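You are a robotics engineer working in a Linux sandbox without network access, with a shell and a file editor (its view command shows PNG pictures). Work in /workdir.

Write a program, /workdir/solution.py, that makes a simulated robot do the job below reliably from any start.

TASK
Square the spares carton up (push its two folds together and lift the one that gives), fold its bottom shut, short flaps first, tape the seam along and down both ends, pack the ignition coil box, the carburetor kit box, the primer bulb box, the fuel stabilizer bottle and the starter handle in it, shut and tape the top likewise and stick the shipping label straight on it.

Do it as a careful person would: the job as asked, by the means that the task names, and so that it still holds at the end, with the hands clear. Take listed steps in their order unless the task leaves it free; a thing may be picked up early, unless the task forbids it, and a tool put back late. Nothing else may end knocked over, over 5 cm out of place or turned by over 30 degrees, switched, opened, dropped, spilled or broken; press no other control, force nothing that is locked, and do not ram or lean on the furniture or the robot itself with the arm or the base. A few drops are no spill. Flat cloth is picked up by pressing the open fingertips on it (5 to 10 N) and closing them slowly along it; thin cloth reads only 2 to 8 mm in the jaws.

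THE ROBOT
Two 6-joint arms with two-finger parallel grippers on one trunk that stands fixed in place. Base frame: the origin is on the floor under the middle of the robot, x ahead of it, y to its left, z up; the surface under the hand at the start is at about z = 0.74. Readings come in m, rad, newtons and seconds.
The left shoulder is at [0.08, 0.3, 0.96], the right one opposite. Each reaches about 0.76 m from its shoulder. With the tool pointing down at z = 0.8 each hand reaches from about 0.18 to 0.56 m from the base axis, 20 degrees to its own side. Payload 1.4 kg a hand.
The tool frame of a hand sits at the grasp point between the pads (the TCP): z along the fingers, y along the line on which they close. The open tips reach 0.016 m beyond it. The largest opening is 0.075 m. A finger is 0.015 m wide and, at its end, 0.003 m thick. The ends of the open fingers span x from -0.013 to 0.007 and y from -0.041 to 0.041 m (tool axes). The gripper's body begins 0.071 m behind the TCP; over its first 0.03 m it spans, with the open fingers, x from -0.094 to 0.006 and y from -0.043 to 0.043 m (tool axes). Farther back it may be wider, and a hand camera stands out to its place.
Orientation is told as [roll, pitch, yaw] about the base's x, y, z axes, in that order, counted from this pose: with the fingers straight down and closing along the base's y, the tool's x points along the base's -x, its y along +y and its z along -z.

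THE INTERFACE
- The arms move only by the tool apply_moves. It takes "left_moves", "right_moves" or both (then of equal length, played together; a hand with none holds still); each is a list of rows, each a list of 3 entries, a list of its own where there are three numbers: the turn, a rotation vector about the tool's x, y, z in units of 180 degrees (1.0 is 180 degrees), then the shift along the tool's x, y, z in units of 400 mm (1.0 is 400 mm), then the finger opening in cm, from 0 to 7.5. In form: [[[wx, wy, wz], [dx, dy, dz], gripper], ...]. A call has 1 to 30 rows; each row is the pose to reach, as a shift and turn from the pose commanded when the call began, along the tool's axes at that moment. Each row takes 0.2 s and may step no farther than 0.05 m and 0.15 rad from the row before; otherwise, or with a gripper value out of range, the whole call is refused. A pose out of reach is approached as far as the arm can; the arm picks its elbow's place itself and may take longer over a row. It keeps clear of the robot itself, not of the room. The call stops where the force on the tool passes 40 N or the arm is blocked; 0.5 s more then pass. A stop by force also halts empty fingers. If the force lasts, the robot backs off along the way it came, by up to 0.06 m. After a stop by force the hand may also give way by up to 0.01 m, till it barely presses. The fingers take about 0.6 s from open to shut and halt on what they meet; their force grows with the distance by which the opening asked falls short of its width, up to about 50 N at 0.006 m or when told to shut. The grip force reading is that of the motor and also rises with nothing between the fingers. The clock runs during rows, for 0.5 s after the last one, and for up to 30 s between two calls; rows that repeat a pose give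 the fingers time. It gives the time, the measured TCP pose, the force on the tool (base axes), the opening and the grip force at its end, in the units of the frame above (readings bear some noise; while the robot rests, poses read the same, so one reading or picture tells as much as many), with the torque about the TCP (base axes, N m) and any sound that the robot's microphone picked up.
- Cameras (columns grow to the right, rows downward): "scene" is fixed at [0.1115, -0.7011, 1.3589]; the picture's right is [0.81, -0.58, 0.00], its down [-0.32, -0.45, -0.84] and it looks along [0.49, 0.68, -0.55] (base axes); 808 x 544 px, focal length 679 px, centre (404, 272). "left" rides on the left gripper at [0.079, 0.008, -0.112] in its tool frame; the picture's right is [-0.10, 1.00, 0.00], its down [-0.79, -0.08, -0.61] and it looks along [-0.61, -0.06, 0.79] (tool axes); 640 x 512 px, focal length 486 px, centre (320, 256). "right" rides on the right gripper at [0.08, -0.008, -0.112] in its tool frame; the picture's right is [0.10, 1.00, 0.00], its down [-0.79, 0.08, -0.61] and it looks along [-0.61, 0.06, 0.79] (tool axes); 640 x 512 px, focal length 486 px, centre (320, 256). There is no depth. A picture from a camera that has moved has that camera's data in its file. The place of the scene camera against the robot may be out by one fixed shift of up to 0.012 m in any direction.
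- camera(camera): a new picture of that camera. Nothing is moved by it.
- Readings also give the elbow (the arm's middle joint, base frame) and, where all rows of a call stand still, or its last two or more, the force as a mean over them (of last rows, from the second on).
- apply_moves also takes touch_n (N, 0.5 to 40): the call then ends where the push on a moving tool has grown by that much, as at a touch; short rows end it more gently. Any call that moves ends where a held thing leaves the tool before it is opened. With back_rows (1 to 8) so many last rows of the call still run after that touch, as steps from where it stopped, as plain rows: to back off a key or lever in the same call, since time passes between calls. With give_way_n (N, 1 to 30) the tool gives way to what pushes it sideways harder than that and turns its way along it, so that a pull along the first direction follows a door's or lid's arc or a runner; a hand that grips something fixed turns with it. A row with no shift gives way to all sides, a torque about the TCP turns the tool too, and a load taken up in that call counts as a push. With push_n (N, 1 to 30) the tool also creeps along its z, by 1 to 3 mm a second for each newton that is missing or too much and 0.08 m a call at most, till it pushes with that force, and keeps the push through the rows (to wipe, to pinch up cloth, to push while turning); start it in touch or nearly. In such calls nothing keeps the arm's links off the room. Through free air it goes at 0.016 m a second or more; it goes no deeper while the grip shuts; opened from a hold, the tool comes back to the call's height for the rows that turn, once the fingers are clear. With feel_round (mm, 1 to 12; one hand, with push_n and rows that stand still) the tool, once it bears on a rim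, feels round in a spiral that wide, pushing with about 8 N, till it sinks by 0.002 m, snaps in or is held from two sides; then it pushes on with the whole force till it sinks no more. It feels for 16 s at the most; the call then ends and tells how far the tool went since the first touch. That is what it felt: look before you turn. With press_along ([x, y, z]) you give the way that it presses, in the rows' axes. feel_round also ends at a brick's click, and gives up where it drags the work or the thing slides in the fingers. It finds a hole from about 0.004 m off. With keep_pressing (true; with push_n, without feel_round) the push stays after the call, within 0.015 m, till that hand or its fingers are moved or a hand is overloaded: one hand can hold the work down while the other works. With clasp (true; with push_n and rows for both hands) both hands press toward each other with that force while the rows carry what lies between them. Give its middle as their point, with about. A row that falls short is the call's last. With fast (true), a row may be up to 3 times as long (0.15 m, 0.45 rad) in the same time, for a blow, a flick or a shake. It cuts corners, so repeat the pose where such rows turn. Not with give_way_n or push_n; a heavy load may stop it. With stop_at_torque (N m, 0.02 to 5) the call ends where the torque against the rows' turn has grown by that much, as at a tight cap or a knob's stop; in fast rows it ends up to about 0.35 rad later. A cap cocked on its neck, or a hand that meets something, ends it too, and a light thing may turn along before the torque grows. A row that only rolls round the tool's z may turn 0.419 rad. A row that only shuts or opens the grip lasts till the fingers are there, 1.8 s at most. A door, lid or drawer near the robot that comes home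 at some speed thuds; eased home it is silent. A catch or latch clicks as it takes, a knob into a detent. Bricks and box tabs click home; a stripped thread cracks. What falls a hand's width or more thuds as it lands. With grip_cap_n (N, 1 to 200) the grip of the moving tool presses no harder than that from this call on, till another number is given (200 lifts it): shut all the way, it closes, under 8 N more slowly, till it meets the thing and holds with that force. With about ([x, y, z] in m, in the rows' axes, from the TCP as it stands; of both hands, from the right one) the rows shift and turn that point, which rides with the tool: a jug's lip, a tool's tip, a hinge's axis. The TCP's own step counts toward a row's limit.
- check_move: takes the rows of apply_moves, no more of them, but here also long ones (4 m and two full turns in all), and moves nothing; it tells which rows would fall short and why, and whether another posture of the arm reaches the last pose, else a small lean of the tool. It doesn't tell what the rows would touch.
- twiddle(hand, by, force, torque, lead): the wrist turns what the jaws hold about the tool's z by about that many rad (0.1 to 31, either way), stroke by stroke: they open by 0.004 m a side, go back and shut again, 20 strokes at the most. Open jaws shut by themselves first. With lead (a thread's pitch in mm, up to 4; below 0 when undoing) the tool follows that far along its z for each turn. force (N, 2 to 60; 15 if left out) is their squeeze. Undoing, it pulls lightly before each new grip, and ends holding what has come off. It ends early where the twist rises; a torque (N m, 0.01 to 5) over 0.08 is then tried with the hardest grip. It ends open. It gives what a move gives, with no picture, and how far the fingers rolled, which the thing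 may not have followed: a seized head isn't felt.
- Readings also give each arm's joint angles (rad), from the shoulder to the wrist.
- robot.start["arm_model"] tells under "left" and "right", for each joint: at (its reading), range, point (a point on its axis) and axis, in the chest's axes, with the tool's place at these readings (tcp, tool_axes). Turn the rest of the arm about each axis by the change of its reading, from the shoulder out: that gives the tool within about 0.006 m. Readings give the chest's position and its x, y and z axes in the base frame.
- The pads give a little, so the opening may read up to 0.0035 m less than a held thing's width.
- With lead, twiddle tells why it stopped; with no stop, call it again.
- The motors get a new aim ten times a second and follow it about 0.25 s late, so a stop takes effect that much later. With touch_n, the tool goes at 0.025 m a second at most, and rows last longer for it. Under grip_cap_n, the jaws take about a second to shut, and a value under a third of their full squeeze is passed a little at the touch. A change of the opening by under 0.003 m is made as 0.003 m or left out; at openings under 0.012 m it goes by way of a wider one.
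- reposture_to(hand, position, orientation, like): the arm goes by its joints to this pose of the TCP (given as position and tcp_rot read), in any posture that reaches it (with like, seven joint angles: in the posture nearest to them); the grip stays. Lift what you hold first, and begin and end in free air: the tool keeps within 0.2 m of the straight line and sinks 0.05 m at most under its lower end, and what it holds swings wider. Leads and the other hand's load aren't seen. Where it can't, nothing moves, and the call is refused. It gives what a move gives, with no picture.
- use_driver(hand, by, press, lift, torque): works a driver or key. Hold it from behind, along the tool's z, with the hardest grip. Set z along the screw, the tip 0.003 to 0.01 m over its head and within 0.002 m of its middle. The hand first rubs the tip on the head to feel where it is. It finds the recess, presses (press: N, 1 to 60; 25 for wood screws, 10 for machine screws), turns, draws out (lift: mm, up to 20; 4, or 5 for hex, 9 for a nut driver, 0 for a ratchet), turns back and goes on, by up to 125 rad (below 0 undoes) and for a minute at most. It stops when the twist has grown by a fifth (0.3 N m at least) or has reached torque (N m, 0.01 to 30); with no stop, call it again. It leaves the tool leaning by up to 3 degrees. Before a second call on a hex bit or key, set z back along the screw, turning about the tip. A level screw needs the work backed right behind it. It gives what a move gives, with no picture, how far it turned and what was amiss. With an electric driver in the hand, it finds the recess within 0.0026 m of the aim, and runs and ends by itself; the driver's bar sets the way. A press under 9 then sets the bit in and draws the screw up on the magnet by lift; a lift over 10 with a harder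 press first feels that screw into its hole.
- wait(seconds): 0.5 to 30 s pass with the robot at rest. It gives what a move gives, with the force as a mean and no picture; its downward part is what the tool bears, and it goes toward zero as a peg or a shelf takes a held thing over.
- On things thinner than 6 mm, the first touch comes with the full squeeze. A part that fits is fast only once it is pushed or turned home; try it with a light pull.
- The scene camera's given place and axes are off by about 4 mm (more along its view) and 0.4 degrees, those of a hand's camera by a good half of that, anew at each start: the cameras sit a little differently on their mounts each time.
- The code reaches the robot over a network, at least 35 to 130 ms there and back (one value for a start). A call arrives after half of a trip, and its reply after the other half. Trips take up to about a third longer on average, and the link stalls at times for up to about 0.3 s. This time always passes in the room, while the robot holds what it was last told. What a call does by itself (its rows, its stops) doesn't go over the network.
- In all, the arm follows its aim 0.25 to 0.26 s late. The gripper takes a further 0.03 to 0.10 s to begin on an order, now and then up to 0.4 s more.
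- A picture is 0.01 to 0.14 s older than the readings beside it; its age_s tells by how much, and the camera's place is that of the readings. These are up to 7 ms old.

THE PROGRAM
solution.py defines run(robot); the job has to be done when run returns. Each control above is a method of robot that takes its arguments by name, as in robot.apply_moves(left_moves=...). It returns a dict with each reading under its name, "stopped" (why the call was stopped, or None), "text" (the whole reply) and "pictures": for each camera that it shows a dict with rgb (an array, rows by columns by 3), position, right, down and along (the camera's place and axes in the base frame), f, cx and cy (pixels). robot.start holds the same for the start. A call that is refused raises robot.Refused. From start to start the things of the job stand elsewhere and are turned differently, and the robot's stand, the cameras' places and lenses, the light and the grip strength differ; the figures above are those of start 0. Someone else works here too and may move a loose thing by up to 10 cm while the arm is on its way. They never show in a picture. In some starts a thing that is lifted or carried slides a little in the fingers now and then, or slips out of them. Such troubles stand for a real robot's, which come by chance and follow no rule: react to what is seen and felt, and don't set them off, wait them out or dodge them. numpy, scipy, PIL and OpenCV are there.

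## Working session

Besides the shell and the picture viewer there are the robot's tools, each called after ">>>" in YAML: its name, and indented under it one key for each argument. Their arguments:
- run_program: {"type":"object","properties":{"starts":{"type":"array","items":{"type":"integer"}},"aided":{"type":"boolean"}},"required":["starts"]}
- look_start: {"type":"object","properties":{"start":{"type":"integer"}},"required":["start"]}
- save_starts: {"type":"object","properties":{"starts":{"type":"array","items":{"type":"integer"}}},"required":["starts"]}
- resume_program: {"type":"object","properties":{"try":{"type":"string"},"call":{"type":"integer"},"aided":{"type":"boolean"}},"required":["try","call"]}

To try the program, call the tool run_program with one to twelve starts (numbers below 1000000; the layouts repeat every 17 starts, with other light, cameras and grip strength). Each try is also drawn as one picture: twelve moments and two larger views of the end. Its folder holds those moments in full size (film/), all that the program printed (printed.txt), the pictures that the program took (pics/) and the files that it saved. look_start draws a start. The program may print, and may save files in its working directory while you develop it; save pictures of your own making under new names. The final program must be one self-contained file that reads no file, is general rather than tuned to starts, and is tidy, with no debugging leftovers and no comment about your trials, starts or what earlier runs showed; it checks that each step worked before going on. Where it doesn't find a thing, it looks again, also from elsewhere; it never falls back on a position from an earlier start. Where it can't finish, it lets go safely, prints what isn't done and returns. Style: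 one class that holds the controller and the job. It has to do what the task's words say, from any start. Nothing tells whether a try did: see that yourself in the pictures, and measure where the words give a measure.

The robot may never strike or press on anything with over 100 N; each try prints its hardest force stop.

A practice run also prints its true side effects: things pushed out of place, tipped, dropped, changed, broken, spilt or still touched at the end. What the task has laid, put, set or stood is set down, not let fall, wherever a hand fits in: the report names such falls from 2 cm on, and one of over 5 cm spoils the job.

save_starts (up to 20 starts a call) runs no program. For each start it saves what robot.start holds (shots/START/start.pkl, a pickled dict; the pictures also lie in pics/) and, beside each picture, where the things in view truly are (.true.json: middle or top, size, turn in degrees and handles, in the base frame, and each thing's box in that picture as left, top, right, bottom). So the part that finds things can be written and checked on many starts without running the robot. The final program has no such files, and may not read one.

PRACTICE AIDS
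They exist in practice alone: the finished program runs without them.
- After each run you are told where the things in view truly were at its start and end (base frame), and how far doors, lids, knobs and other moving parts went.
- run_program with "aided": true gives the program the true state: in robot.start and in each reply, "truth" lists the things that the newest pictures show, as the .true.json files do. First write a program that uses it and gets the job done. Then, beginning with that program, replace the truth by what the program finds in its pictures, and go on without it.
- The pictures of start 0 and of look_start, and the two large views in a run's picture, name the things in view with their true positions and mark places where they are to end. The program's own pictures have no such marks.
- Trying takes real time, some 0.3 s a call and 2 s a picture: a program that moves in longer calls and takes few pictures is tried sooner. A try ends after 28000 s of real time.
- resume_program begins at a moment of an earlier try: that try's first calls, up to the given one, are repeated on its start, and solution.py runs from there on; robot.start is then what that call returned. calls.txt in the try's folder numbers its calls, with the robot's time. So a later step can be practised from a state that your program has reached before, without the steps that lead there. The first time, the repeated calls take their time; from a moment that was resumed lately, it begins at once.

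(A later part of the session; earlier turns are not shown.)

```bash
cd /workdir; cat src/a_geo.py src/b_things.py
```

```text
"""Squares a flat carton up, shuts and tapes its bottom, packs it, shuts and tapes its top and labels it."""
import re
from itertools import product
from types import SimpleNamespace

import cv2
import numpy as np
from scipy.optimize import least_squares
from scipy.spatial.transform import Rotation

HANDS = ("left", "right")
SIDE = {"left": 1, "right": -1}
OTHER = {"left": "right", "right": "left"}
X, Y, UP = np.eye(3)
ZERO = np.zeros(3)
DOWN = np.diag([-1.0, 1.0, -1.0])
TABLE = 0.74

# The arms: which of the seven readings are real joints, how stiff they are (N m / rad), the lag that
# their friction leaves (rad) and how far they give beyond what their motors read (rad / N m).
JOINTS = [0, 1, 3, 4, 5, 6]
STIFFNESS = np.array([80.0, 80.0, 80.0, 10.0, 10.0, 10.0])
FRICTION = np.array([0.007, 0.007, 0.010, 0.009, 0.007, 0.009])
FLEX = np.radians([0.09, 0.09, 0.12, 0.3, 0.3, 0.3])
TIP = np.array([-0.003, 0.0, 0.016])
COLUMN, ARM_BALLS = np.array([0.06, 0.3, 0.0]), 11


# ---------------------------------------------------------------- geometry

def vec(*values):
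    return np.array(values, float)


def norm(v):
    return np.linalg.norm(v, axis=-1)


def unit(v):
    return v / (norm(v)[..., None] + 1e-12)


def sin(degrees):
    return np.sin(np.radians(degrees))


def cos(degrees):
    return np.cos(np.radians(degrees))


def wrap(degrees, period=360):
    return (degrees + period / 2) % period - period / 2


def heading(v):
    return np.degrees(np.arctan2(v[1], v[0]))


def level(degrees):
    """The level unit vector with this heading."""
    return vec(cos(degrees), sin(degrees), 0)


def turn(rotvec):
    return Rotation.from_rotvec(rotvec).as_matrix()


def about(axis, degrees):
    return turn(np.radians(degrees) * axis)


def rotvec_of(R):
    return Rotation.from_matrix(R).as_rotvec()


def frame(z, x):
    """The axes with z as given and x as near to the given as can be."""
    z = unit(z)
    x = unit(x - z * (x @ z))
    return np.stack([x, np.cross(z, x), z], 1)


def box_distance(points, boxes):
    """Signed distances of points (..., 3) from boxes (centre, axes, half sizes): (..., boxes)."""
    centre, axes, half = (np.array(part) for part in zip(*boxes))
    local = points @ axes.transpose(1, 0, 2).reshape(3, -1) - np.einsum("bi,bij->bj", centre, axes).ravel()
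    out = np.abs(local.reshape(*points.shape[:-1], -1, 3)) - half
    beyond = np.maximum(out, 0)
    return np.sqrt(np.einsum("...i,...i", beyond, beyond)) + np.minimum(out.max(-1), 0)


def moved(boxes, origin, axes):
    return [(origin + axes @ c, axes @ R, half) for c, R, half in boxes]


# ---------------------------------------------------------------- arms

def make_arm(model, chest, chest_axes):
    """An arm's geometry in the base frame, with its errors: joint offsets (6), base shift (3), camera mount (6)."""
    axis = unit(np.array(model["axis"])[JOINTS] @ chest_axes)
    return SimpleNamespace(
        at=np.array(model["at"])[JOINTS], range=np.array(model["range"])[JOINTS],
        point=np.array(model["point"])[JOINTS] @ chest_axes + chest, axis=axis,
        skew=np.array([np.cross(np.eye(3), a) for a in axis]),
        tcp=np.array(model["tcp"]) @ chest_axes + chest,
        tool=Rotation.from_matrix((np.array(model["tool_axes"]) @ chest_axes).T).as_matrix(), error=np.zeros(15))


def forward(arm, q):
    """For joint angles (n, 6): the tool's places and axes, and a point on each joint's axis and its direction."""
    d = np.atleast_2d(q) - arm.at
    R, t = np.broadcast_to(np.eye(3), (len(d), 3, 3)), np.zeros((len(d), 3))
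    points, axes = [], []
    for i, K in enumerate(arm.skew):
        points.append(R @ arm.point[i] + t)
        axes.append(R @ arm.axis[i])
        R = R @ (np.eye(3) + np.sin(d[:, i, None, None]) * K + (1 - np.cos(d[:, i, None, None])) * (K @ K))
        t = points[-1] - R @ arm.point[i]
    return R @ arm.tcp + t, R @ arm.tool, np.stack(points, 1), np.stack(axes, 1)


def inverse(arm, p, R):
    """Joint angles for tool poses (n, 3), (n, 3, 3) in closed form, and how far inside their ranges they lie."""
    p, R = np.atleast_2d(p), R.reshape(-1, 3, 3)
    across, z0 = arm.axis[1], arm.tool[:, 2]
    out0 = np.cross(across, UP)

    def planar(v):
        return v @ out0 + 1j * v[2]

    wrist0 = arm.point[5] + arm.axis[5] * ((arm.point[4] - arm.point[5]) @ arm.axis[5])
    upper, fore = planar(arm.point[2] - arm.point[1]), planar(arm.point[3] - arm.point[2])
    wrist = p + R @ (arm.tool.T @ (wrist0 - arm.tcp)) - arm.point[0]
    swing = np.arctan2(wrist[:, 1], wrist[:, 0])
    out = np.stack([np.cos(swing), np.sin(swing), 0 * swing], 1)
    z = R[:, :, 2]
    pitch = -np.angle(((z * out).sum(1) + 1j * z[:, 2]) / planar(z0))
    span = ((wrist * out).sum(1) + 1j * wrist[:, 2] - planar(wrist0 - arm.point[3]) * np.exp(-1j * pitch)
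            - planar(arm.point[1] - arm.point[0]))
    stretch = (abs(span) ** 2 - abs(upper) ** 2 - abs(fore) ** 2) / (2 * abs(upper) * abs(fore))
    elbow = np.arccos(np.clip(stretch, -1, 1)) + np.angle(fore / upper)
    shoulder = -np.angle(span / (upper + fore * np.exp(-1j * elbow)))
    yaw = np.arcsin(np.clip((z * np.cross(UP, out)).sum(1), -1, 1)) - np.arcsin(z0 @ across)
    link = planar(arm.axis[4]) * np.exp(-1j * pitch)
    link = out * link.real[:, None] + UP * link.imag[:, None]
    roll = np.angle((arm.axis[4] @ (arm.tool[:, 0] + 1j * arm.tool[:, 1])) / (link * (R[:, :, 0] + 1j * R[:, :, 1])).sum(1))
    q = arm.at + np.stack([
        np.sign(arm.axis[0, 2]) * (swing - np.arctan2(out0[1], out0[0])), shoulder, elbow, pitch - shoulder - elbow,
        yaw * np.sign(np.cross(arm.axis[4], z0) @ across), roll * np.sign(arm.axis[5] @ z0)], 1)
    middle = arm.range.mean(1)
    q = (q - middle + np.pi) % (2 * np.pi) - np.pi + middle
    margin = np.minimum(q - arm.range[:, 0], arm.range[:, 1] - q).min(1)
    return q, np.minimum(margin, 3 * (0.99 - stretch))


def joint_torques(points, axes, at, force):
    """The torques about the joints of a force (n, 3) that acts at (n, 3)."""
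    return (np.cross(axes, at[:, None] - points) * np.reshape(force, (-1, 1, 3))).sum(2)


def own_weight(arm, q):
    """The torques of the arm's own weight about its joints."""
    p, R, P, A = forward(arm, q)
    lumps = np.stack([(P[:, 1] + P[:, 2]) / 2, P[:, 2], (P[:, 2] + P[:, 3]) / 2, P[:, 3], P[:, 4], P[:, 5],
                      p + R @ vec(-0.04, 0, -0.08)], 1)
    mass = (vec(2, 2, 3, 3, 4, 5, 6) > np.arange(6)[:, None]) * vec(1, 0.4, 0.6, 0.4, 0.4, 0.4, 0.7)
    lever = mass @ lumps - mass.sum(1)[:, None] * P
    return -9.81 * (A[..., 0] * lever[..., 1] - A[..., 1] * lever[..., 0])


def hand_balls(side, opening):
    """Balls (x, y, z, radius) in the tool's axes that fill the hand; the first four are the fingertips."""
    gap = opening / 200
    balls = [(x, s * (gap + 0.0015), 0.0135, 0.0025) for s in (-1, 1) for x in (-0.006, 0.0)]
    for z, back, radius in ((0.003, -0.011, 0.003), (-0.008, -0.016, 0.004), (-0.02, -0.03, 0.006),
                            (-0.034, -0.05, 0.008), (-0.048, -0.068, 0.01), (-0.062, -0.086, 0.011)):
        for x in np.linspace(back + radius, 0.006 - radius, int((0.006 - back) / (2.6 * radius)) + 1):
            balls += [(x, s * (gap + radius), z, radius) for s in (-1, 1)]
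    balls += [(x, y, -0.086, 0.017) for x in (-0.079, -0.044, -0.009) for y in (-0.029, 0, 0.029)]
    balls += [(-0.044, 0, -0.115, 0.034), (-0.044, 0, -0.15, 0.034)]
    balls += [(0.01, side * 0.004, -0.125, 0.012), (0.035, side * 0.006, -0.125, 0.009),
              (0.058, side * 0.007, -0.124, 0.009), (0.087, side * 0.008, -0.123, 0.021)]
    return np.array(balls)


def arm_balls(arm, q, carried):
    """Centres (n, m, 3) and radii (m) of the balls that fill the hand with what it carries, and the arm."""
    p, R, P, A = forward(arm, q)
    upper, fore = P[:, 2] - P[:, 1], P[:, 3] - P[:, 2]
    crank = 0.06 * unit(np.cross(fore, A[:, 1]))
    wrist = p + R @ vec(-0.044, 0, -0.167)
    links = [P[:, 1] + f * upper for f in (0.3, 0.55, 0.8, 1.0)]
    links += [P[:, 2] + f * fore + (1 - f) * crank for f in (0.2, 0.4, 0.6, 0.8, 1.0)]
    links += [(P[:, 3] + wrist) / 2, wrist + 0.055 * unit(P[:, 4] - wrist)]
    centres = np.concatenate([p[:, None] + carried[:, :3] @ R.transpose(0, 2, 1), np.stack(links, 1)], 1)
    return centres + arm.error[6:9], np.r_[carried[:, 3], 0.04, 0.04, 0.04, 0.048, 0.048, np.full(6, 0.038)]


def tool_turns(step=10, rolls=24):
    """Tool orientations spread evenly over all that point down or about level."""
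    count = int(41253 / step ** 2)
    height = 1 - 2 * (np.arange(count) + 0.5) / count
    aims = [frame(level(137.508 * i) * np.sqrt(1 - h * h) + h * UP, X + 0.01 * Y) for i, h in enumerate(height) if h < 0.1]
    return (np.array(aims)[:, None] @ turn(np.outer(np.arange(rolls) * 2 * np.pi / rolls, UP))).reshape(-1, 3, 3)


def touching(point, normal, R):
    """The TCP's place at which the shut fingertips, turned as R (..., 3, 3), touch a face at this point."""
    reach = 0.004 * np.abs(normal @ R[..., 0].T) + 0.003 * np.abs(normal @ R[..., 1].T)
    return point - R @ TIP + np.multiply.outer(reach, normal)


# ---------------------------------------------------------------- the things of the job

LENGTH, WIDTH, HEIGHT, CARD, FLAP = 0.21, 0.15, 0.096, 0.0035, 0.075
BOTTOM, TOP = 0, 1
LONG, SHORT = (0, 2), (1, 3)
FURNITURE = [(vec(0.5, 0, TABLE - 0.05), np.eye(3), vec(0.6, 0.9, 0.05)),
             (vec(0.05, 0, 0.8), np.eye(3), vec(0.125, 0.445, 0.065)),
             (vec(0.02, 0, 1.3), np.eye(3), vec(0.05, 0.05, 0.5))]

# The tape gun as it lies on its side: x from the handle to the roller, z up from the table.
ROLLER, ROLLER_RADIUS = vec(0.1425, -0.048, 0.031), 0.012
ROLL, HANDLE = vec(0.039, 0.008, 0.031), vec(-0.0875, -0.0185, 0.0285)
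GUN_BOXES = [(HANDLE, np.eye(3), vec(0.066, 0.011, 0.017)), (ROLL, np.eye(3), vec(0.05, 0.05, 0.027)),
             (vec(0.115, -0.027, 0.028), about(UP, -40), vec(0.047, 0.017, 0.028))]
GUN_GRIP, GUN_GRIP_TURN = vec(-0.04, -0.0185, 0.023), np.diag([1.0, -1.0, -1.0])
GUN_WEIGHT, GUN_MIDDLE = 4.5, vec(0.022, -0.006, 0.028)

# The spares in the order of packing: their sizes, and their places on the carton's floor (along, across, up).
# The ends stay low and the middle narrow, so that the short flaps can be creased down into the carton.
SPARES = {"fuel stabilizer bottle": (vec(0.088, 0.044, 0.026), vec(0.046, -0.032, 0)),
          "carburetor kit box": (vec(0.075, 0.048, 0.024), vec(-0.044, -0.031, 0)),
          "ignition coil box": (vec(0.085, 0.052, 0.036), vec(0, 0.031, 0)),
          "starter handle": (vec(0.078, 0.044, 0.02), vec(0, -0.031, 0.026)),
          "primer bulb box": (vec(0.05, 0.04, 0.032), vec(0, 0.031, 0.036))}

SPARE_SQUEEZE = 15

# The label's feeder has its front toward -y, and the label juts out over it.
LABEL, LABEL_END, PINCH = vec(0.076, 0.114, 0), vec(0, -0.083, 0.075), 0.014
SHAPES = {name: [(size[2] / 2 * UP, np.eye(3), size / 2)] for name, (size, _) in SPARES.items()}
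SHAPES["tape gun"] = GUN_BOXES
SHAPES["label feeder"] = [(0.0375 * UP, np.eye(3), vec(0.06, 0.059, 0.0375))]
SHAPES["leaflet"] = [(vec(0, -0.035, 0.133), about(X, -25), vec(0.21, 0.004, 0.146)),
                     (vec(0, 0.03, 0.09), np.eye(3), vec(0.15, 0.065, 0.09))]


def make_thing(origin, axes):
    return SimpleNamespace(origin=origin, axes=axes)


def make_carton(origin, axes, skew=90.0, flaps=None):
    """A carton: x along it, z to its top, the front wall at +y. Flaps: bottom and top of front, right, back, left."""
    return SimpleNamespace(origin=origin, axes=axes, skew=skew, flaps=np.zeros((2, 4)) if flaps is None else flaps)


def altered(thing, **changes):
    return SimpleNamespace(**{**vars(thing), **changes})


def walls(carton):
    """For each wall: its middle, the direction along it, the direction into the carton and half its length."""
    rise = WIDTH * vec(cos(carton.skew), -sin(carton.skew), 0)
    a, b = vec(-LENGTH / 2, WIDTH / 2, 0), vec(LENGTH / 2, WIDTH / 2, 0)
    corners = carton.origin + np.array([a, b, b + rise, a + rise, a]) @ carton.axes.T
    along = unit(np.diff(corners, axis=0))
    inward = np.cross(along, carton.axes[:, 2])
    return (corners[:-1] + corners[1:]) / 2 - inward * CARD / 2, along, inward, vec(LENGTH, WIDTH, LENGTH, WIDTH) / 2


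def flap_frame(carton, end, wall, angle):
    """A flap's hinge, the direction from there to its edge, and its outer face's normal."""
    middle, _, inward, _ = walls(carton)
    out = (2 * end - 1) * carton.axes[:, 2]
    hinge = middle[wall] + out * (HEIGHT / 2 - CARD * (wall % 2))
    return hinge, out * cos(angle) + inward[wall] * sin(angle), out * sin(angle) - inward[wall] * cos(angle)


def panels(carton):
    """The four walls, the four bottom flaps and the four top flaps as boxes."""
    middle, along, inward, half = walls(carton)
    z, rim = carton.axes[:, 2], HEIGHT / 2 - CARD * (np.arange(4) % 2)
    boxes = [(middle[i], np.stack([along[i], z, inward[i]], 1), vec(half[i], rim[i], CARD / 2)) for i in range(4)]
    for end, i in product((BOTTOM, TOP), range(4)):
        out, c, s = (2 * end - 1) * z, cos(carton.flaps[end, i]), sin(carton.flaps[end, i])
        edge = out * c + inward[i] * s
        boxes.append((middle[i] + out * rim[i] + edge * FLAP / 2, np.stack([along[i], edge, out * s - inward[i] * c], 1),
                      vec(half[i] - 0.003, FLAP / 2, CARD / 2)))
    return boxes


def lowest(boxes):
    return min(c[2] - np.abs(R[2]) @ half for c, R, half in boxes)


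def standing(carton, **changes):
    """The carton, changed, at the height at which it rests on the table."""
    carton = altered(carton, **changes)
    return altered(carton, origin=carton.origin + (TABLE - lowest(panels(carton))) * UP)


def gun_balls():
    """Balls that fill the gun, in the axes of the tool that holds it."""
    balls = [(*(HANDLE + x * X), 0.018) for x in (-0.05, -0.02, 0.01, 0.04)]
    balls += [(*(ROLL + 0.036 * level(a) + z * UP), 0.018) for a in range(0, 360, 45) for z in (-0.012, 0.012)]
    balls += [(*(ROLLER + vec(x, y, z)), 0.012) for x, y in ((0, 0), (-0.022, 0.016), (-0.045, 0.025))
              for z in (-0.018, 0, 0.014)]
    balls = np.array(balls)
    return np.c_[(balls[:, :3] - GUN_GRIP) @ GUN_GRIP_TURN, balls[:, 3]]


def gun_pose(roller, travel, lean):
    """The tool pose that puts the roller here, rolling along travel, with the gun's nose leading by lean degrees."""
    axes = frame(np.cross(UP, travel), travel * sin(lean) - UP * cos(lean))
    return roller + axes @ (GUN_GRIP - ROLLER), axes @ GUN_GRIP_TURN


def spare_balls(name, place, axes):
    """Balls that fill a spare, in the axes of a tool that has this place and these axes in the spare's."""
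    size = SPARES[name][0]
    corners = np.array(list(product((-1, 0, 1), (-1, 1), (0,)))) * (size - size[2]) / 2 + size[2] / 2 * UP
    return np.c_[(corners - place) @ axes, np.full(len(corners), size[2] / 2 + 0.002)]
```

```bash
cd /workdir; cat src/d_move.py
```

```text
class Packer:
    """The controller of both arms, and the job."""

    def __init__(self, robot):
        self.robot, self.reading = robot, robot.start
        chest, chest_axes = np.array(self.reading["chest position"]), np.array(self.reading["chest axes"])
        self.arm = {h: make_arm(self.reading["arm_model"][h], chest, chest_axes) for h in HANDS}
        self.hand = {h: SimpleNamespace(grip=7.5, contact=TIP, weight=0.0, middle=ZERO, held=np.zeros((0, 4)))
                     for h in HANDS}
        self.turns, self.random = tool_turns(), np.random.default_rng(0)
        self.things, self.carton = {}, None
        for h in HANDS:
            self.resync(h)

    # ------------------------------------------------------------ where the arms are

    def angles(self, h):
        return np.array(self.reading[h + "_joint angles"])[JOINTS]

    def commanded(self, h):
        """The pose that the motors are aiming at, from the torques that they give."""
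        arm, q = self.arm[h], self.angles(h)
        p, _, P, A = forward(arm, q)
        torques = joint_torques(P, A, p, self.reading[h + "_ft_force"]) + A @ self.reading[h + "_wrist_torque"]
        p, R, _, _ = forward(arm, q - torques / STIFFNESS)
        return p[0], R[0]

    def read_pose(self, h):
        turned = Rotation.from_euler("xyz", self.reading[h + "_tcp_rot"]).as_matrix()
        return np.array(self.reading[h + "_position"]), turned @ DOWN

    def load_torques(self, h, q, push):
        """The torques about the joints of what the hand carries and of the answer to its push."""
        hand = self.hand[h]
        p, R, P, A = forward(self.arm[h], q)
        return joint_torques(P, A, p + R @ hand.middle, -hand.weight * UP) - joint_torques(P, A, p + R @ hand.contact, push)

    def posture(self, h):
        """The joint angles as they truly are."""
        arm, q = self.arm[h], self.angles(h)
        return q + arm.error[:6] + FLEX * (own_weight(arm, q) + self.load_torques(h, q, self.hand[h].push))[0]

    def pose_at(self, h, q):
        p, R, _, _ = forward(self.arm[h], q)
        return p[0] + self.arm[h].error[6:9], R[0]

    def pose(self, h):
        return self.pose_at(h, self.posture(h))

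    def aim(self, h):
        return self.pose_at(h, self.hand[h].q)

    def point(self, h):
        """Where the point that the hand works with is."""
        p, R = self.pose(h)
        return p + R @ self.hand[h].contact

    def felt(self, h):
        """The force with which the hand pushes, from how far it has stayed behind its aim."""
        hand = self.hand[h]
        p, R, P, A = forward(self.arm[h], hand.q)
        levers = np.cross(A[0], p + R @ hand.contact - P[0]) / (STIFFNESS * FRICTION)[:, None]
        return hand.push + np.linalg.lstsq(levers, (hand.q - self.posture(h)) / FRICTION, rcond=None)[0]

    def solve(self, h, p, R):
        return inverse(self.arm[h], p - self.arm[h].error[6:9], R)

    def resync(self, h):
        hand = self.hand[h]
        hand.push, hand.lag, hand.trim = ZERO, np.zeros(6), np.zeros(6)
        hand.q, hand.command = self.posture(h), self.read_pose(h)

    # ------------------------------------------------------------ moving

    def play(self, rows, **options):
        """Runs {hand: (postures, grips, pushes)}, with aims that make up for load, friction and the arms' errors."""
        aims, lags = {}, {}
        for h, (q, grip, push) in rows.items():
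            arm, hand = self.arm[h], self.hand[h]
            load, lags[h] = self.load_torques(h, q, push), [hand.lag]
            for step in np.diff(q, axis=0, prepend=[hand.q]):
                lags[h].append(np.clip(lags[h][-1] + step / 0.002, -1, 1))
            motors = (q - arm.error[:6] - FLEX * (own_weight(arm, q) + load) - load / STIFFNESS
                      + FRICTION * lags[h][1:] + hand.trim)
            p, R, _, _ = forward(arm, np.clip(motors, arm.range[:, 0] + 0.01, arm.range[:, 1] - 0.01))
            aims[h] = np.r_[[hand.command[0]], p], np.r_[[hand.command[1]], R]
        shifts = {h: np.diff(p, axis=0) for h, (p, _) in aims.items()}
        turns = {h: rotvec_of(R[:-1].transpose(0, 2, 1) @ R[1:]) for h, (_, R) in aims.items()}
        parts = np.max([np.maximum(norm(shifts[h]) / 0.048, norm(turns[h]) / 0.145) for h in rows], 0).astype(int) + 1
        index, share = np.repeat(np.arange(len(parts)), parts), np.concatenate([np.arange(1, n + 1) / n for n in parts])
        aims = {h: (p[index] + shifts[h][index] * share[:, None], R[index] @ turn(turns[h][index] * share[:, None]))
                for h, (p, R) in aims.items()}
        first = 0
        while first < len(index):
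            steps = {}
            for h, (p, R) in aims.items():
                p0, R0 = self.hand[h].command
                steps[h] = rotvec_of(R0.T @ R[first:first + 30]) / np.pi, (p[first:first + 30] - p0) @ R0 / 0.4
            wide = np.flatnonzero(np.max([norm(w) for w, _ in steps.values()], 0) > 0.9)
            count = wide[0] if len(wide) else min(30, len(index) - first)
            self.reading = self.robot.apply_moves(**options, **{
                h + "_moves": [[w[k].tolist(), d[k].tolist(), float(rows[h][1][index[first + k]])] for k in range(count)]
                for h, (w, d) in steps.items()})
            short = re.search(r"out of reach.*?row (\d+)", self.reading["text"])
            first += int(short[1]) if short else count
            for h, (q, grip, push) in rows.items():
                hand, k = self.hand[h], index[first - 1]
                hand.q, hand.grip, hand.push, hand.lag = q[k], grip[k], push[k], lags[h][k + 1]
                hand.command = aims[h][0][first - 1], aims[h][1][first - 1]
            reset = [h for h in HANDS if self.reading["stopped"] or f"{h} hand out of reach" in self.reading["text"]]
            for h in reset:
                self.resync(h)
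            if reset:
                return False
        return True

    def move(self, ways, speed=0.12, hold=0, **options):
        """Moves along straight lines through {hand: [(p, R, grip, push), ...]}; what is left out or None stays."""
        last = {h: (*self.aim(h), self.hand[h].grip, self.hand[h].push) for h in ways}
        rows = {h: [] for h in ways}
        for i in range(max(len(way) for way in ways.values())):
            ends = {}
            for h, way in ways.items():
                given = (*way[min(i, len(way) - 1)], None, None, None)
                ends[h] = [old if new is None else new for old, new in zip(last[h], given)]
            turns = {h: rotvec_of(last[h][1].T @ ends[h][1]) for h in ways}
            count = 1 + int(max(max(norm(ends[h][0] - last[h][0]) / (0.2 * speed), norm(turns[h]) / min(0.12, 2 * speed),
                                    norm(ends[h][3] - last[h][3]) / 2.5) for h in ways))
            for h, share in product(ways, np.arange(1, count + 1) / count):
                (p0, R0, _, f0), (p1, _, grip, f1) = last[h], ends[h]
                rows[h].append((p0 + (p1 - p0) * share, R0 @ turn(turns[h] * share), grip, f0 + (f1 - f0) * share))
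            last = ends
        for h in ways:
            p, R, grip, push = (np.array(part) for part in zip(*rows[h] + rows[h][-1:] * hold))
            q, margin = self.solve(h, p, R)
            if margin.min() < min(-0.04, margin[0] - 0.02):
                raise RuntimeError(f"the {h} hand can't reach where it has to go")
            rows[h] = q, grip, push
        return self.play(rows, **options)

    def settle(self, *hands, within=0.0012):
        """Trims the aims till the hands have come to rest where they should."""
        for _ in range(3):
            rows = {}
            for h in hands:
                hand, (p, R) = self.hand[h], self.aim(h)
                if norm(self.point(h) - p - R @ hand.contact) > within:
                    miss = hand.q - self.posture(h)
                    hand.trim = hand.trim + np.where(np.abs(miss) > 0.0015, miss, 0)
                    rows[h] = np.array([hand.q] * 2), [hand.grip] * 2, np.array([hand.push] * 2)
            if not rows or not self.play(rows):
                return

    def nudge(self, h, shift=ZERO, grip=None, push=None, **options):
        return self.move({h: [(self.aim(h)[0] + shift, None, grip, push)]}, **options)

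    def wait(self, seconds):
        self.reading = self.robot.wait(seconds=seconds)

    # ------------------------------------------------------------ keeping clear

    def obstacles(self, *without):
        things = {name: moved(SHAPES[name], thing.origin, thing.axes) for name, thing in self.things.items()}
        things["carton"] = panels(self.carton) if self.carton else []
        return FURNITURE + [box for name, boxes in things.items() if name not in without for box in boxes]

    def balls(self, h, q=None, grip=None):
        hand = self.hand[h]
        carried = np.r_[hand_balls(SIDE[h], hand.grip if grip is None else grip), hand.held]
        return arm_balls(self.arm[h], hand.q if q is None else q, carried)

    @staticmethod
    def gaps(balls, boxes, other=None):
        """How far each ball (n, m) is from the boxes and from the other arm's balls."""
        centres, radii = balls
        low, high = centres.min((0, 1)) - 0.09, centres.max((0, 1)) + 0.09
        near = [b for b in boxes if (np.abs(b[0] - (low + high) / 2) < (high - low) / 2 + np.abs(b[1]) @ b[2]).all()]
        gap = box_distance(centres, near).min(-1) if near else np.full(centres.shape[:2], 0.1)
        if other is not None:
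            there, sizes = other[0][0], other[1]
            square = (centres ** 2).sum(-1)[..., None] - 2 * centres @ there.T + (there ** 2).sum(-1)
            gap = np.minimum(gap, (np.sqrt(np.maximum(square, 0)) - sizes).min(-1) - 0.008)
        hand = centres[:, :-ARM_BALLS]
        columns = np.hypot(hand[..., 0] - COLUMN[0], np.abs(hand[..., 1]) - COLUMN[1]) - 0.075
        gap[:, :-ARM_BALLS] = np.minimum(gap[:, :-ARM_BALLS], columns + np.maximum(hand[..., 2] - 1.05, 0))
        return gap - radii

    def ease(self, h, p, R, grip, boxes, touched=(), other=None):
        """Rates tool poses: 1 and more is at ease, under 0 is out of reach or in the way of something.

        The fingertips may touch the boxes named so, and the rest of the hand needs less room the nearer it is to them."""
        q, margin = self.solve(h, p, R)
        rating = (margin - 0.02) / 0.12
        for chunk in np.array_split(np.flatnonzero(rating > 0), 1 + (rating > 0).sum() // 200):
            if len(chunk):
                balls = self.balls(h, q[chunk], grip)
                away = norm(balls[0][0][:, None] - balls[0][0][:4]).min(1)
                need = np.minimum(0.002 + 0.2 * away, 0.015)
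                room = np.minimum(self.gaps(balls, boxes, other) / np.maximum(need, 0.006),
                                  np.where(away > 0, (self.gaps(balls, touched) + 0.001) / need, 9))
                rating[chunk] = np.minimum(rating[chunk], room.min(1))
        return rating

    def best(self, h, stages, costs, grip=0):
        """The best candidate and its worth. A stage: the candidates' poses, the boxes to avoid and to touch, other balls."""
        rating = np.full(len(costs), 1.3)
        for p, R, *_ in stages:
            rating = np.minimum(rating, (self.solve(h, p, R)[1] - 0.02) / 0.12)
        order = np.argsort(costs - rating)
        order = order[rating[order] > 0]
        found, worth = None, -np.inf
        for first in range(0, len(order), 150):
            keep = order[first:first + 150]
            for p, R, *around in stages:
                keep = keep[(rating[keep] > 0) & (rating[keep] - costs[keep] > worth)]
                if len(keep):
                    rating[keep] = np.minimum(rating[keep], self.ease(h, p[keep], R[keep], grip, *around))
            for k in keep[rating[keep] > 0]:
                if rating[k] - costs[k] > worth:
                    found, worth = k, rating[k] - costs[k]
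        return found, worth

    def route(self, h, goal, grip, without=()):
        """Postures that lead to the goal posture clear of everything, or None."""
        start, boxes, other = self.hand[h].q, self.obstacles(*without), self.balls(OTHER[h])
        grip = max(grip, self.hand[h].grip)
        ends = self.balls(h, np.array([start, goal]), grip)
        end_gaps = self.gaps(ends, boxes, other)

        def line(a, b):
            return np.linspace(a, b, int(np.abs(b - a).max() / 0.04) + 2)[1:]

        def clear(a, b):
            balls = self.balls(h, line(a, b), grip)
            need = np.min([gap - 0.002 + 0.15 * norm(balls[0] - at) for at, gap in zip(ends[0], end_gaps)], 0)
            return (self.gaps(balls, boxes, other) > np.minimum(need, 0.022)).all()

        def around(q):
            p, R = self.pose_at(h, q)
            shifts = [ZERO] + [d * way for d in (0.04, 0.08, 0.15) for way in (UP, -R[:, 2], unit(UP - R[:, 2]))]
            near, margin = self.solve(h, p + np.array(shifts), np.array([R] * len(shifts)))
            return [q] + [n for n in near[1:][margin[1:] > 0.02] if clear(q, n)]

        def length(nodes):
            return np.abs(np.diff(nodes, axis=0) * vec(2, 2, 1.5, 1, 1, 0.8)).max(1).sum()

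        if clear(start, goal):
            return line(start, goal)
        outs, ins, limits = around(start), around(goal), self.arm[h].range
        ways = [[start, a, b, goal] for a in outs for b in ins]
        for spread in [0] + [0.3] * 3 + [0.6] * 4:
            if spread:
                vias = np.clip((start + goal) / 2 + self.random.normal(vec(0, -0.3, -0.3, 0.3, 0, 0), spread, (40, 6)),
                               limits[:, 0] + 0.1, limits[:, 1] - 0.1)
                vias = vias[self.gaps(self.balls(h, vias, grip), boxes, other).min(1) > 0.03]
                ways = [[start, outs[self.random.integers(len(outs))], via, ins[self.random.integers(len(ins))], goal]
                        for via in vias]
            for way in sorted(ways, key=length):
                if all(clear(a, b) for a, b in zip(way[1:-2], way[2:-1])):
                    return np.concatenate([line(a, b) for a, b in zip(way, way[1:])])
        return None

    def travel(self, h, p, R, grip=None, without=()):
        """Takes a hand to a pose through free air."""
        hand = self.hand[h]
        grip = hand.grip if grip is None else grip
        goal, margin = self.solve(h, p, R)
        for _ in range(3):
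            way = self.route(h, goal[0], grip, without) if margin[0] > -0.02 else None
            if way is None:
                break
            way = np.r_[[hand.q], way]
            places, axes, _, _ = forward(self.arm[h], way)
            steps = np.max([norm(np.diff(places, axis=0)) / 0.045, np.abs(np.diff(way, axis=0)).max(1) / 0.14,
                            norm(rotvec_of(axes[:-1].transpose(0, 2, 1) @ axes[1:])) / 0.135], 0)
            run = np.r_[0, np.cumsum(steps + 1e-9)]
            at = np.r_[np.linspace(0, max(run[-1] - 0.4, 0), int(run[-1]) + 2)[1:], run[-1]]
            q = np.stack([np.interp(at, run, joint) for joint in way.T], 1)
            hand.trim = np.zeros(6)
            if self.play({h: (q, [grip] * len(q), np.zeros((len(q), 3)))}):
                return
        raise RuntimeError(f"the {h} hand found no free way")

    def reach(self, ways):
        """Takes both hands to the beginnings of their ways, in whichever order works."""
        for first in sorted(ways, key=lambda h: -norm(self.aim(h)[0] - ways[OTHER[h]][0][0]))[::-1]:
            if self.route(first, self.solve(first, *ways[first][0][:2])[0][0], ways[first][0][2]) is not None:
                break
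        else:
            self.park(OTHER[first])
        for h in (first, OTHER[first]):
            self.travel(h, *ways[h][0][:3])

    def park(self, h):
        out = 35 * SIDE[h]
        self.travel(h, COLUMN * vec(1, SIDE[h], 1) + 0.25 * level(out) + 1.05 * UP, about(UP, out) @ about(Y, -25) @ DOWN)
```

```bash
cd /workdir; cat src/f_job.py
```

```text
    # ------------------------------------------------------------ the carton

    def pair(self, options, stages_of):
        """The best of several ways to share a job between both hands: the way, and each hand's candidate."""
        found, worth = None, -np.inf
        for option in options:
            first, second = sorted(HANDS, key=lambda h: self.best(h, *stages_of(option, h))[1])
            stages, costs = stages_of(option, first)
            a, worth_a = self.best(first, stages, costs)
            if a is None or worth_a < worth:
                continue
            others = [self.balls(first, self.solve(first, p[a], R[a])[0], 0) for p, R, *_ in stages]
            stages, costs = stages_of(option, second)
            b, worth_b = self.best(second, [(*stage, other) for stage, other in zip(stages, others)], costs)
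            if b is not None and min(worth_a, worth_b) > worth:
                found, worth = (option, {first: a, second: b}), min(worth_a, worth_b)
        return found, worth

    def plan_carry(self, start, goal, height=0.0):
        """How both hands clasp the carton by two walls and take it to the goal: their ways and the plan's worth."""
        spin = rotvec_of(goal.axes @ start.axes.T)
        count = 2 + int(np.degrees(norm(spin)) / 8)
        cartons = [standing(start, origin=start.origin + (goal.origin - start.origin) * f, axes=turn(spin * f) @ start.axes)
                   for f in np.linspace(0, 1, count)]
        cartons = [start] + [altered(c, origin=c.origin + 0.014 * UP) for c in cartons] + [goal]
        boxes, grid = self.obstacles("carton"), list(product(range(0, 360, 6), (35, 45, 55, 65), (1, -1)))
        costs = np.array([abs(lean - 52) / 100 for _, lean, _ in grid])

        def poses(normal, carton, gap, rows=slice(None)):
            arounds = [(about(normal, a) @ UP, lean, flip) for a, lean, flip in grid[rows]]
            R = carton.axes @ np.array([frame(u * sin(lean) - normal * cos(lean), flip * np.cross(normal, u))
                                        for u, lean, flip in arounds])
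            spot = normal * (np.abs(normal) @ vec(LENGTH, WIDTH, 0) / 2 + CARD + gap) + height * start.axes[2, 2] * UP
            return touching(carton.origin + carton.axes @ spot, carton.axes @ normal, R), R

        def stages_of(normal, h):
            some = [(start, 0.025), (goal, 0.025)] + [(c, 0) for c in [start, goal] + cartons[1:-1:3] + cartons[-2:-1]]
            return [(*poses(normal * SIDE[h], c, gap), boxes, panels(c)) for c, gap in some], costs

        normals = [n for n in (X, -X, Y, -Y) if max(abs(c.axes[2] @ n) for c in (start, goal)) < 0.3
                   and (start.axes + goal.axes)[1] @ n > 0.3]
        found, worth = self.pair(normals, stages_of)
        if found is None:
            return None, worth
        normal, picks = found
        steps = [(start, 0.025, 0), (start, 0, 0)] + [(c, 0, 1) for c in cartons] + [(goal, 0, 0), (goal, 0.025, 0)]
        return {h: [(*(part[0] for part in poses(normal * SIDE[h], c, gap, slice(k, k + 1))), 0,
                     -firm * SIDE[h] * c.axes @ normal) for c, gap, firm in steps] for h, k in picks.items()}, worth

    def carry(self, ways, goal, squeeze=7.0):
        ways = {h: [(p, R, grip, push * squeeze) for p, R, grip, push in way] for h, way in ways.items()}
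        self.reach(ways)
        self.move({h: way[1:3] for h, way in ways.items()}, speed=0.05, hold=1)
        self.move({h: way[3:-3] for h, way in ways.items()}, speed=0.1)
        self.move({h: way[-3:] for h, way in ways.items()}, speed=0.05)
        self.carton = goal

    def stand(self, end, bearing):
        """Stands the carton at the work place with this end up and its length at this bearing."""
        for _ in range(8):
            carton = self.carton
            rise, now = (2 * end - 1) * carton.axes[2, 2], heading(carton.axes[:, 0])
            if rise > 0.9 and abs(wrap(bearing - now, 180)) < 8 and norm((carton.origin - self.place)[:2]) < 0.025:
                return
            tips = [tip for tip in (90, -90) if (2 * end - 1) * (carton.axes @ about(X, tip))[2, 2] > rise + 0.5]
            if tips:
                options = [(tip, b) for b in (min(bearing, 90), 90) for tip in tips] + [(0, 90)] * (abs(wrap(now - 90, 180)) > 8)
            else:
                options = [(0, bearing)] + [(0, now + wrap(bearing - now, 180) / 2)] * (abs(wrap(bearing - now, 180)) > 20)
            plans = []
            for tip, b in dict.fromkeys(options):
                goal = standing(carton, origin=self.place, axes=about(UP, wrap(b - now, 180)) @ carton.axes @ about(X, tip))
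                plans.append((*self.plan_carry(carton, goal), goal))
                print("   carry plan", tip, b, plans[-1][1])
                if plans[-1][1] > 0.35:
                    break
            ways, _, goal = max(plans, key=lambda plan: plan[1])
            if ways is None:
                raise RuntimeError("the carton can't be clasped")
            self.carry(ways, goal)
            self.see_carton()
        raise RuntimeError("the carton didn't come to stand as it should")

    def fold(self, end, pair, angle, radius, torque, seconds=0.0):
        """Bends two opposite flaps in: each by itself while the other hand backs the far wall, then both on to the angle."""
        start, boxes = self.carton, self.obstacles("carton")
        wall = dict(zip(HANDS, sorted(pair, key=lambda i: -walls(start)[0][i][1])))
        grid = np.array(list(product(range(len(self.turns)), (0.0, 0.25))))
        turns, follow = self.turns[grid[:, 0].astype(int)], grid[:, 1]
        reached, below = {}, -0.016
        rest = {h: start.flaps[end, wall[h]] for h in HANDS}

        def poses(h, aside, now, gap, out=radius, rows=slice(None)):
            hinge, edge, face = flap_frame(start, end, wall[h], now)
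            R = turn(np.outer(follow[rows], np.radians(now) * np.cross(edge, face))) @ turns[rows]
            point = hinge + out * edge + (CARD / 2 + gap) * face + aside * walls(start)[1][pair[0]]
            return touching(point, face, R), R, face

        def bent(angles):
            flaps = start.flaps.copy()
            flaps[end, list(wall.values())] = [angles[h] for h in wall]
            return altered(start, flaps=flaps)

        def stages_of(aside, h):
            stages = []
            for left, right, backs in [(angle, angle, None), (90, 90, None), (45, 45, None), (rest["left"], rest["right"], "right"),
                                       (45, rest["right"], "left"), (90, rest["right"], "right"), (45, 90, "left")]:
                now = {"left": left, "right": right}
                pose = poses(h, aside, 0, 0, below) if h == backs else poses(h, aside, now[h], 0)
                stages.append((*pose[:2], boxes, panels(bent(now))))
            stages.append((*poses(h, aside, rest[h], 0.02)[:2], boxes, panels(start)))
            return stages, 0.3 * (1 + turns[:, :, 2] @ flap_frame(start, end, wall[h], angle / 2)[2])

        found, worth = self.pair((0, 0.02, -0.02) if pair == SHORT else (0,), stages_of)
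        print("fold", found, worth)
        if found is None:
            raise RuntimeError("the flaps are out of reach")
        aside, picks = found

        def at(h, now, gap=0.0, force=0.0, out=radius):
            p, R, face = poses(h, aside, now, gap, out, slice(picks[h], picks[h] + 1))
            return p[0], R[0], 0, -face * force

        def sweep(hands, goal):
            """Pushes flaps on step by step, each time with the force that the last step took."""
            for _ in range(12):
                ways = {}
                for h in hands:
                    hinge, edge, face = flap_frame(start, end, wall[h], 0)
                    spot = self.point(h) - hinge
                    now = np.degrees(np.arctan2(-spot @ face, spot @ edge) + (CARD / 2 + 0.003) / radius)
                    force = np.clip(-self.felt(h) @ flap_frame(start, end, wall[h], now)[2] * radius / torque, 0.7, 1.4)
                    print("   sweep", h, round(now), "r %.3f" % np.hypot(spot @ face, spot @ edge), "f %.1f" % force, self.felt(h).round(1))
                    reached[h] = now
                    if now < goal - 5 and np.hypot(spot @ face, spot @ edge) > 0.03:
                        ways[h] = [at(h, a, 0, force * torque / radius) for a in np.linspace(now, min(now + 22, goal + 2), 4)[1:]]
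                if not ways:
                    return
                if len(hands) == 1:
                    ways[OTHER[h]] = [(None, None, None, -way[3] * vec(1, 1, 0)) for way in ways[h]]
                self.move(ways, speed=0.07)

        def release(h, start_angle):
            return [at(h, start_angle * f) for f in np.linspace(0.95, 0.5, 5)] + [at(h, 0.45 * start_angle, 0.015)]

        self.reach({"left": [at("left", rest["left"], 0.02)], "right": [at("right", 0, 0.02, out=below)]})
        self.move({"left": [at("left", rest["left"])], "right": [at("right", 0, out=below)]}, speed=0.05)
        self.settle(*HANDS, within=0.003)
        sweep(["left"], 90)
        self.move({"left": release("left", 90) + [at("left", 20, 0.02), at("left", 0, 0.015, out=0.02), at("left", 0, 0.012, out=below),
                                                  at("left", 0, out=below)],
                   "right": [(None, None, None, ZERO)] * 6 + [at("right", 0, 0.012, out=below), at("right", rest["right"], 0.012),
                                                              at("right", rest["right"])]}, speed=0.09)
        self.settle(*HANDS, within=0.003)
        sweep(["right"], 90)
        self.move({"left": [at("left", 0, 0.012, out=below), at("left", 0, 0.015, out=0.02), at("left", 20, 0.02), at("left", 45, 0.005)],
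                   "right": [(None, None, None, -torque / radius * UP)]}, speed=0.09)
        sweep(HANDS, 90)
        sweep(HANDS, angle)
        self.trace("bent")
        self.wait(seconds)
        self.move({h: release(h, reached[h]) for h in HANDS}, speed=0.06)
        self.carton = bent({h: 0.6 * reached[h] for h in HANDS})
        return min(reached.values()) > angle - 10
```

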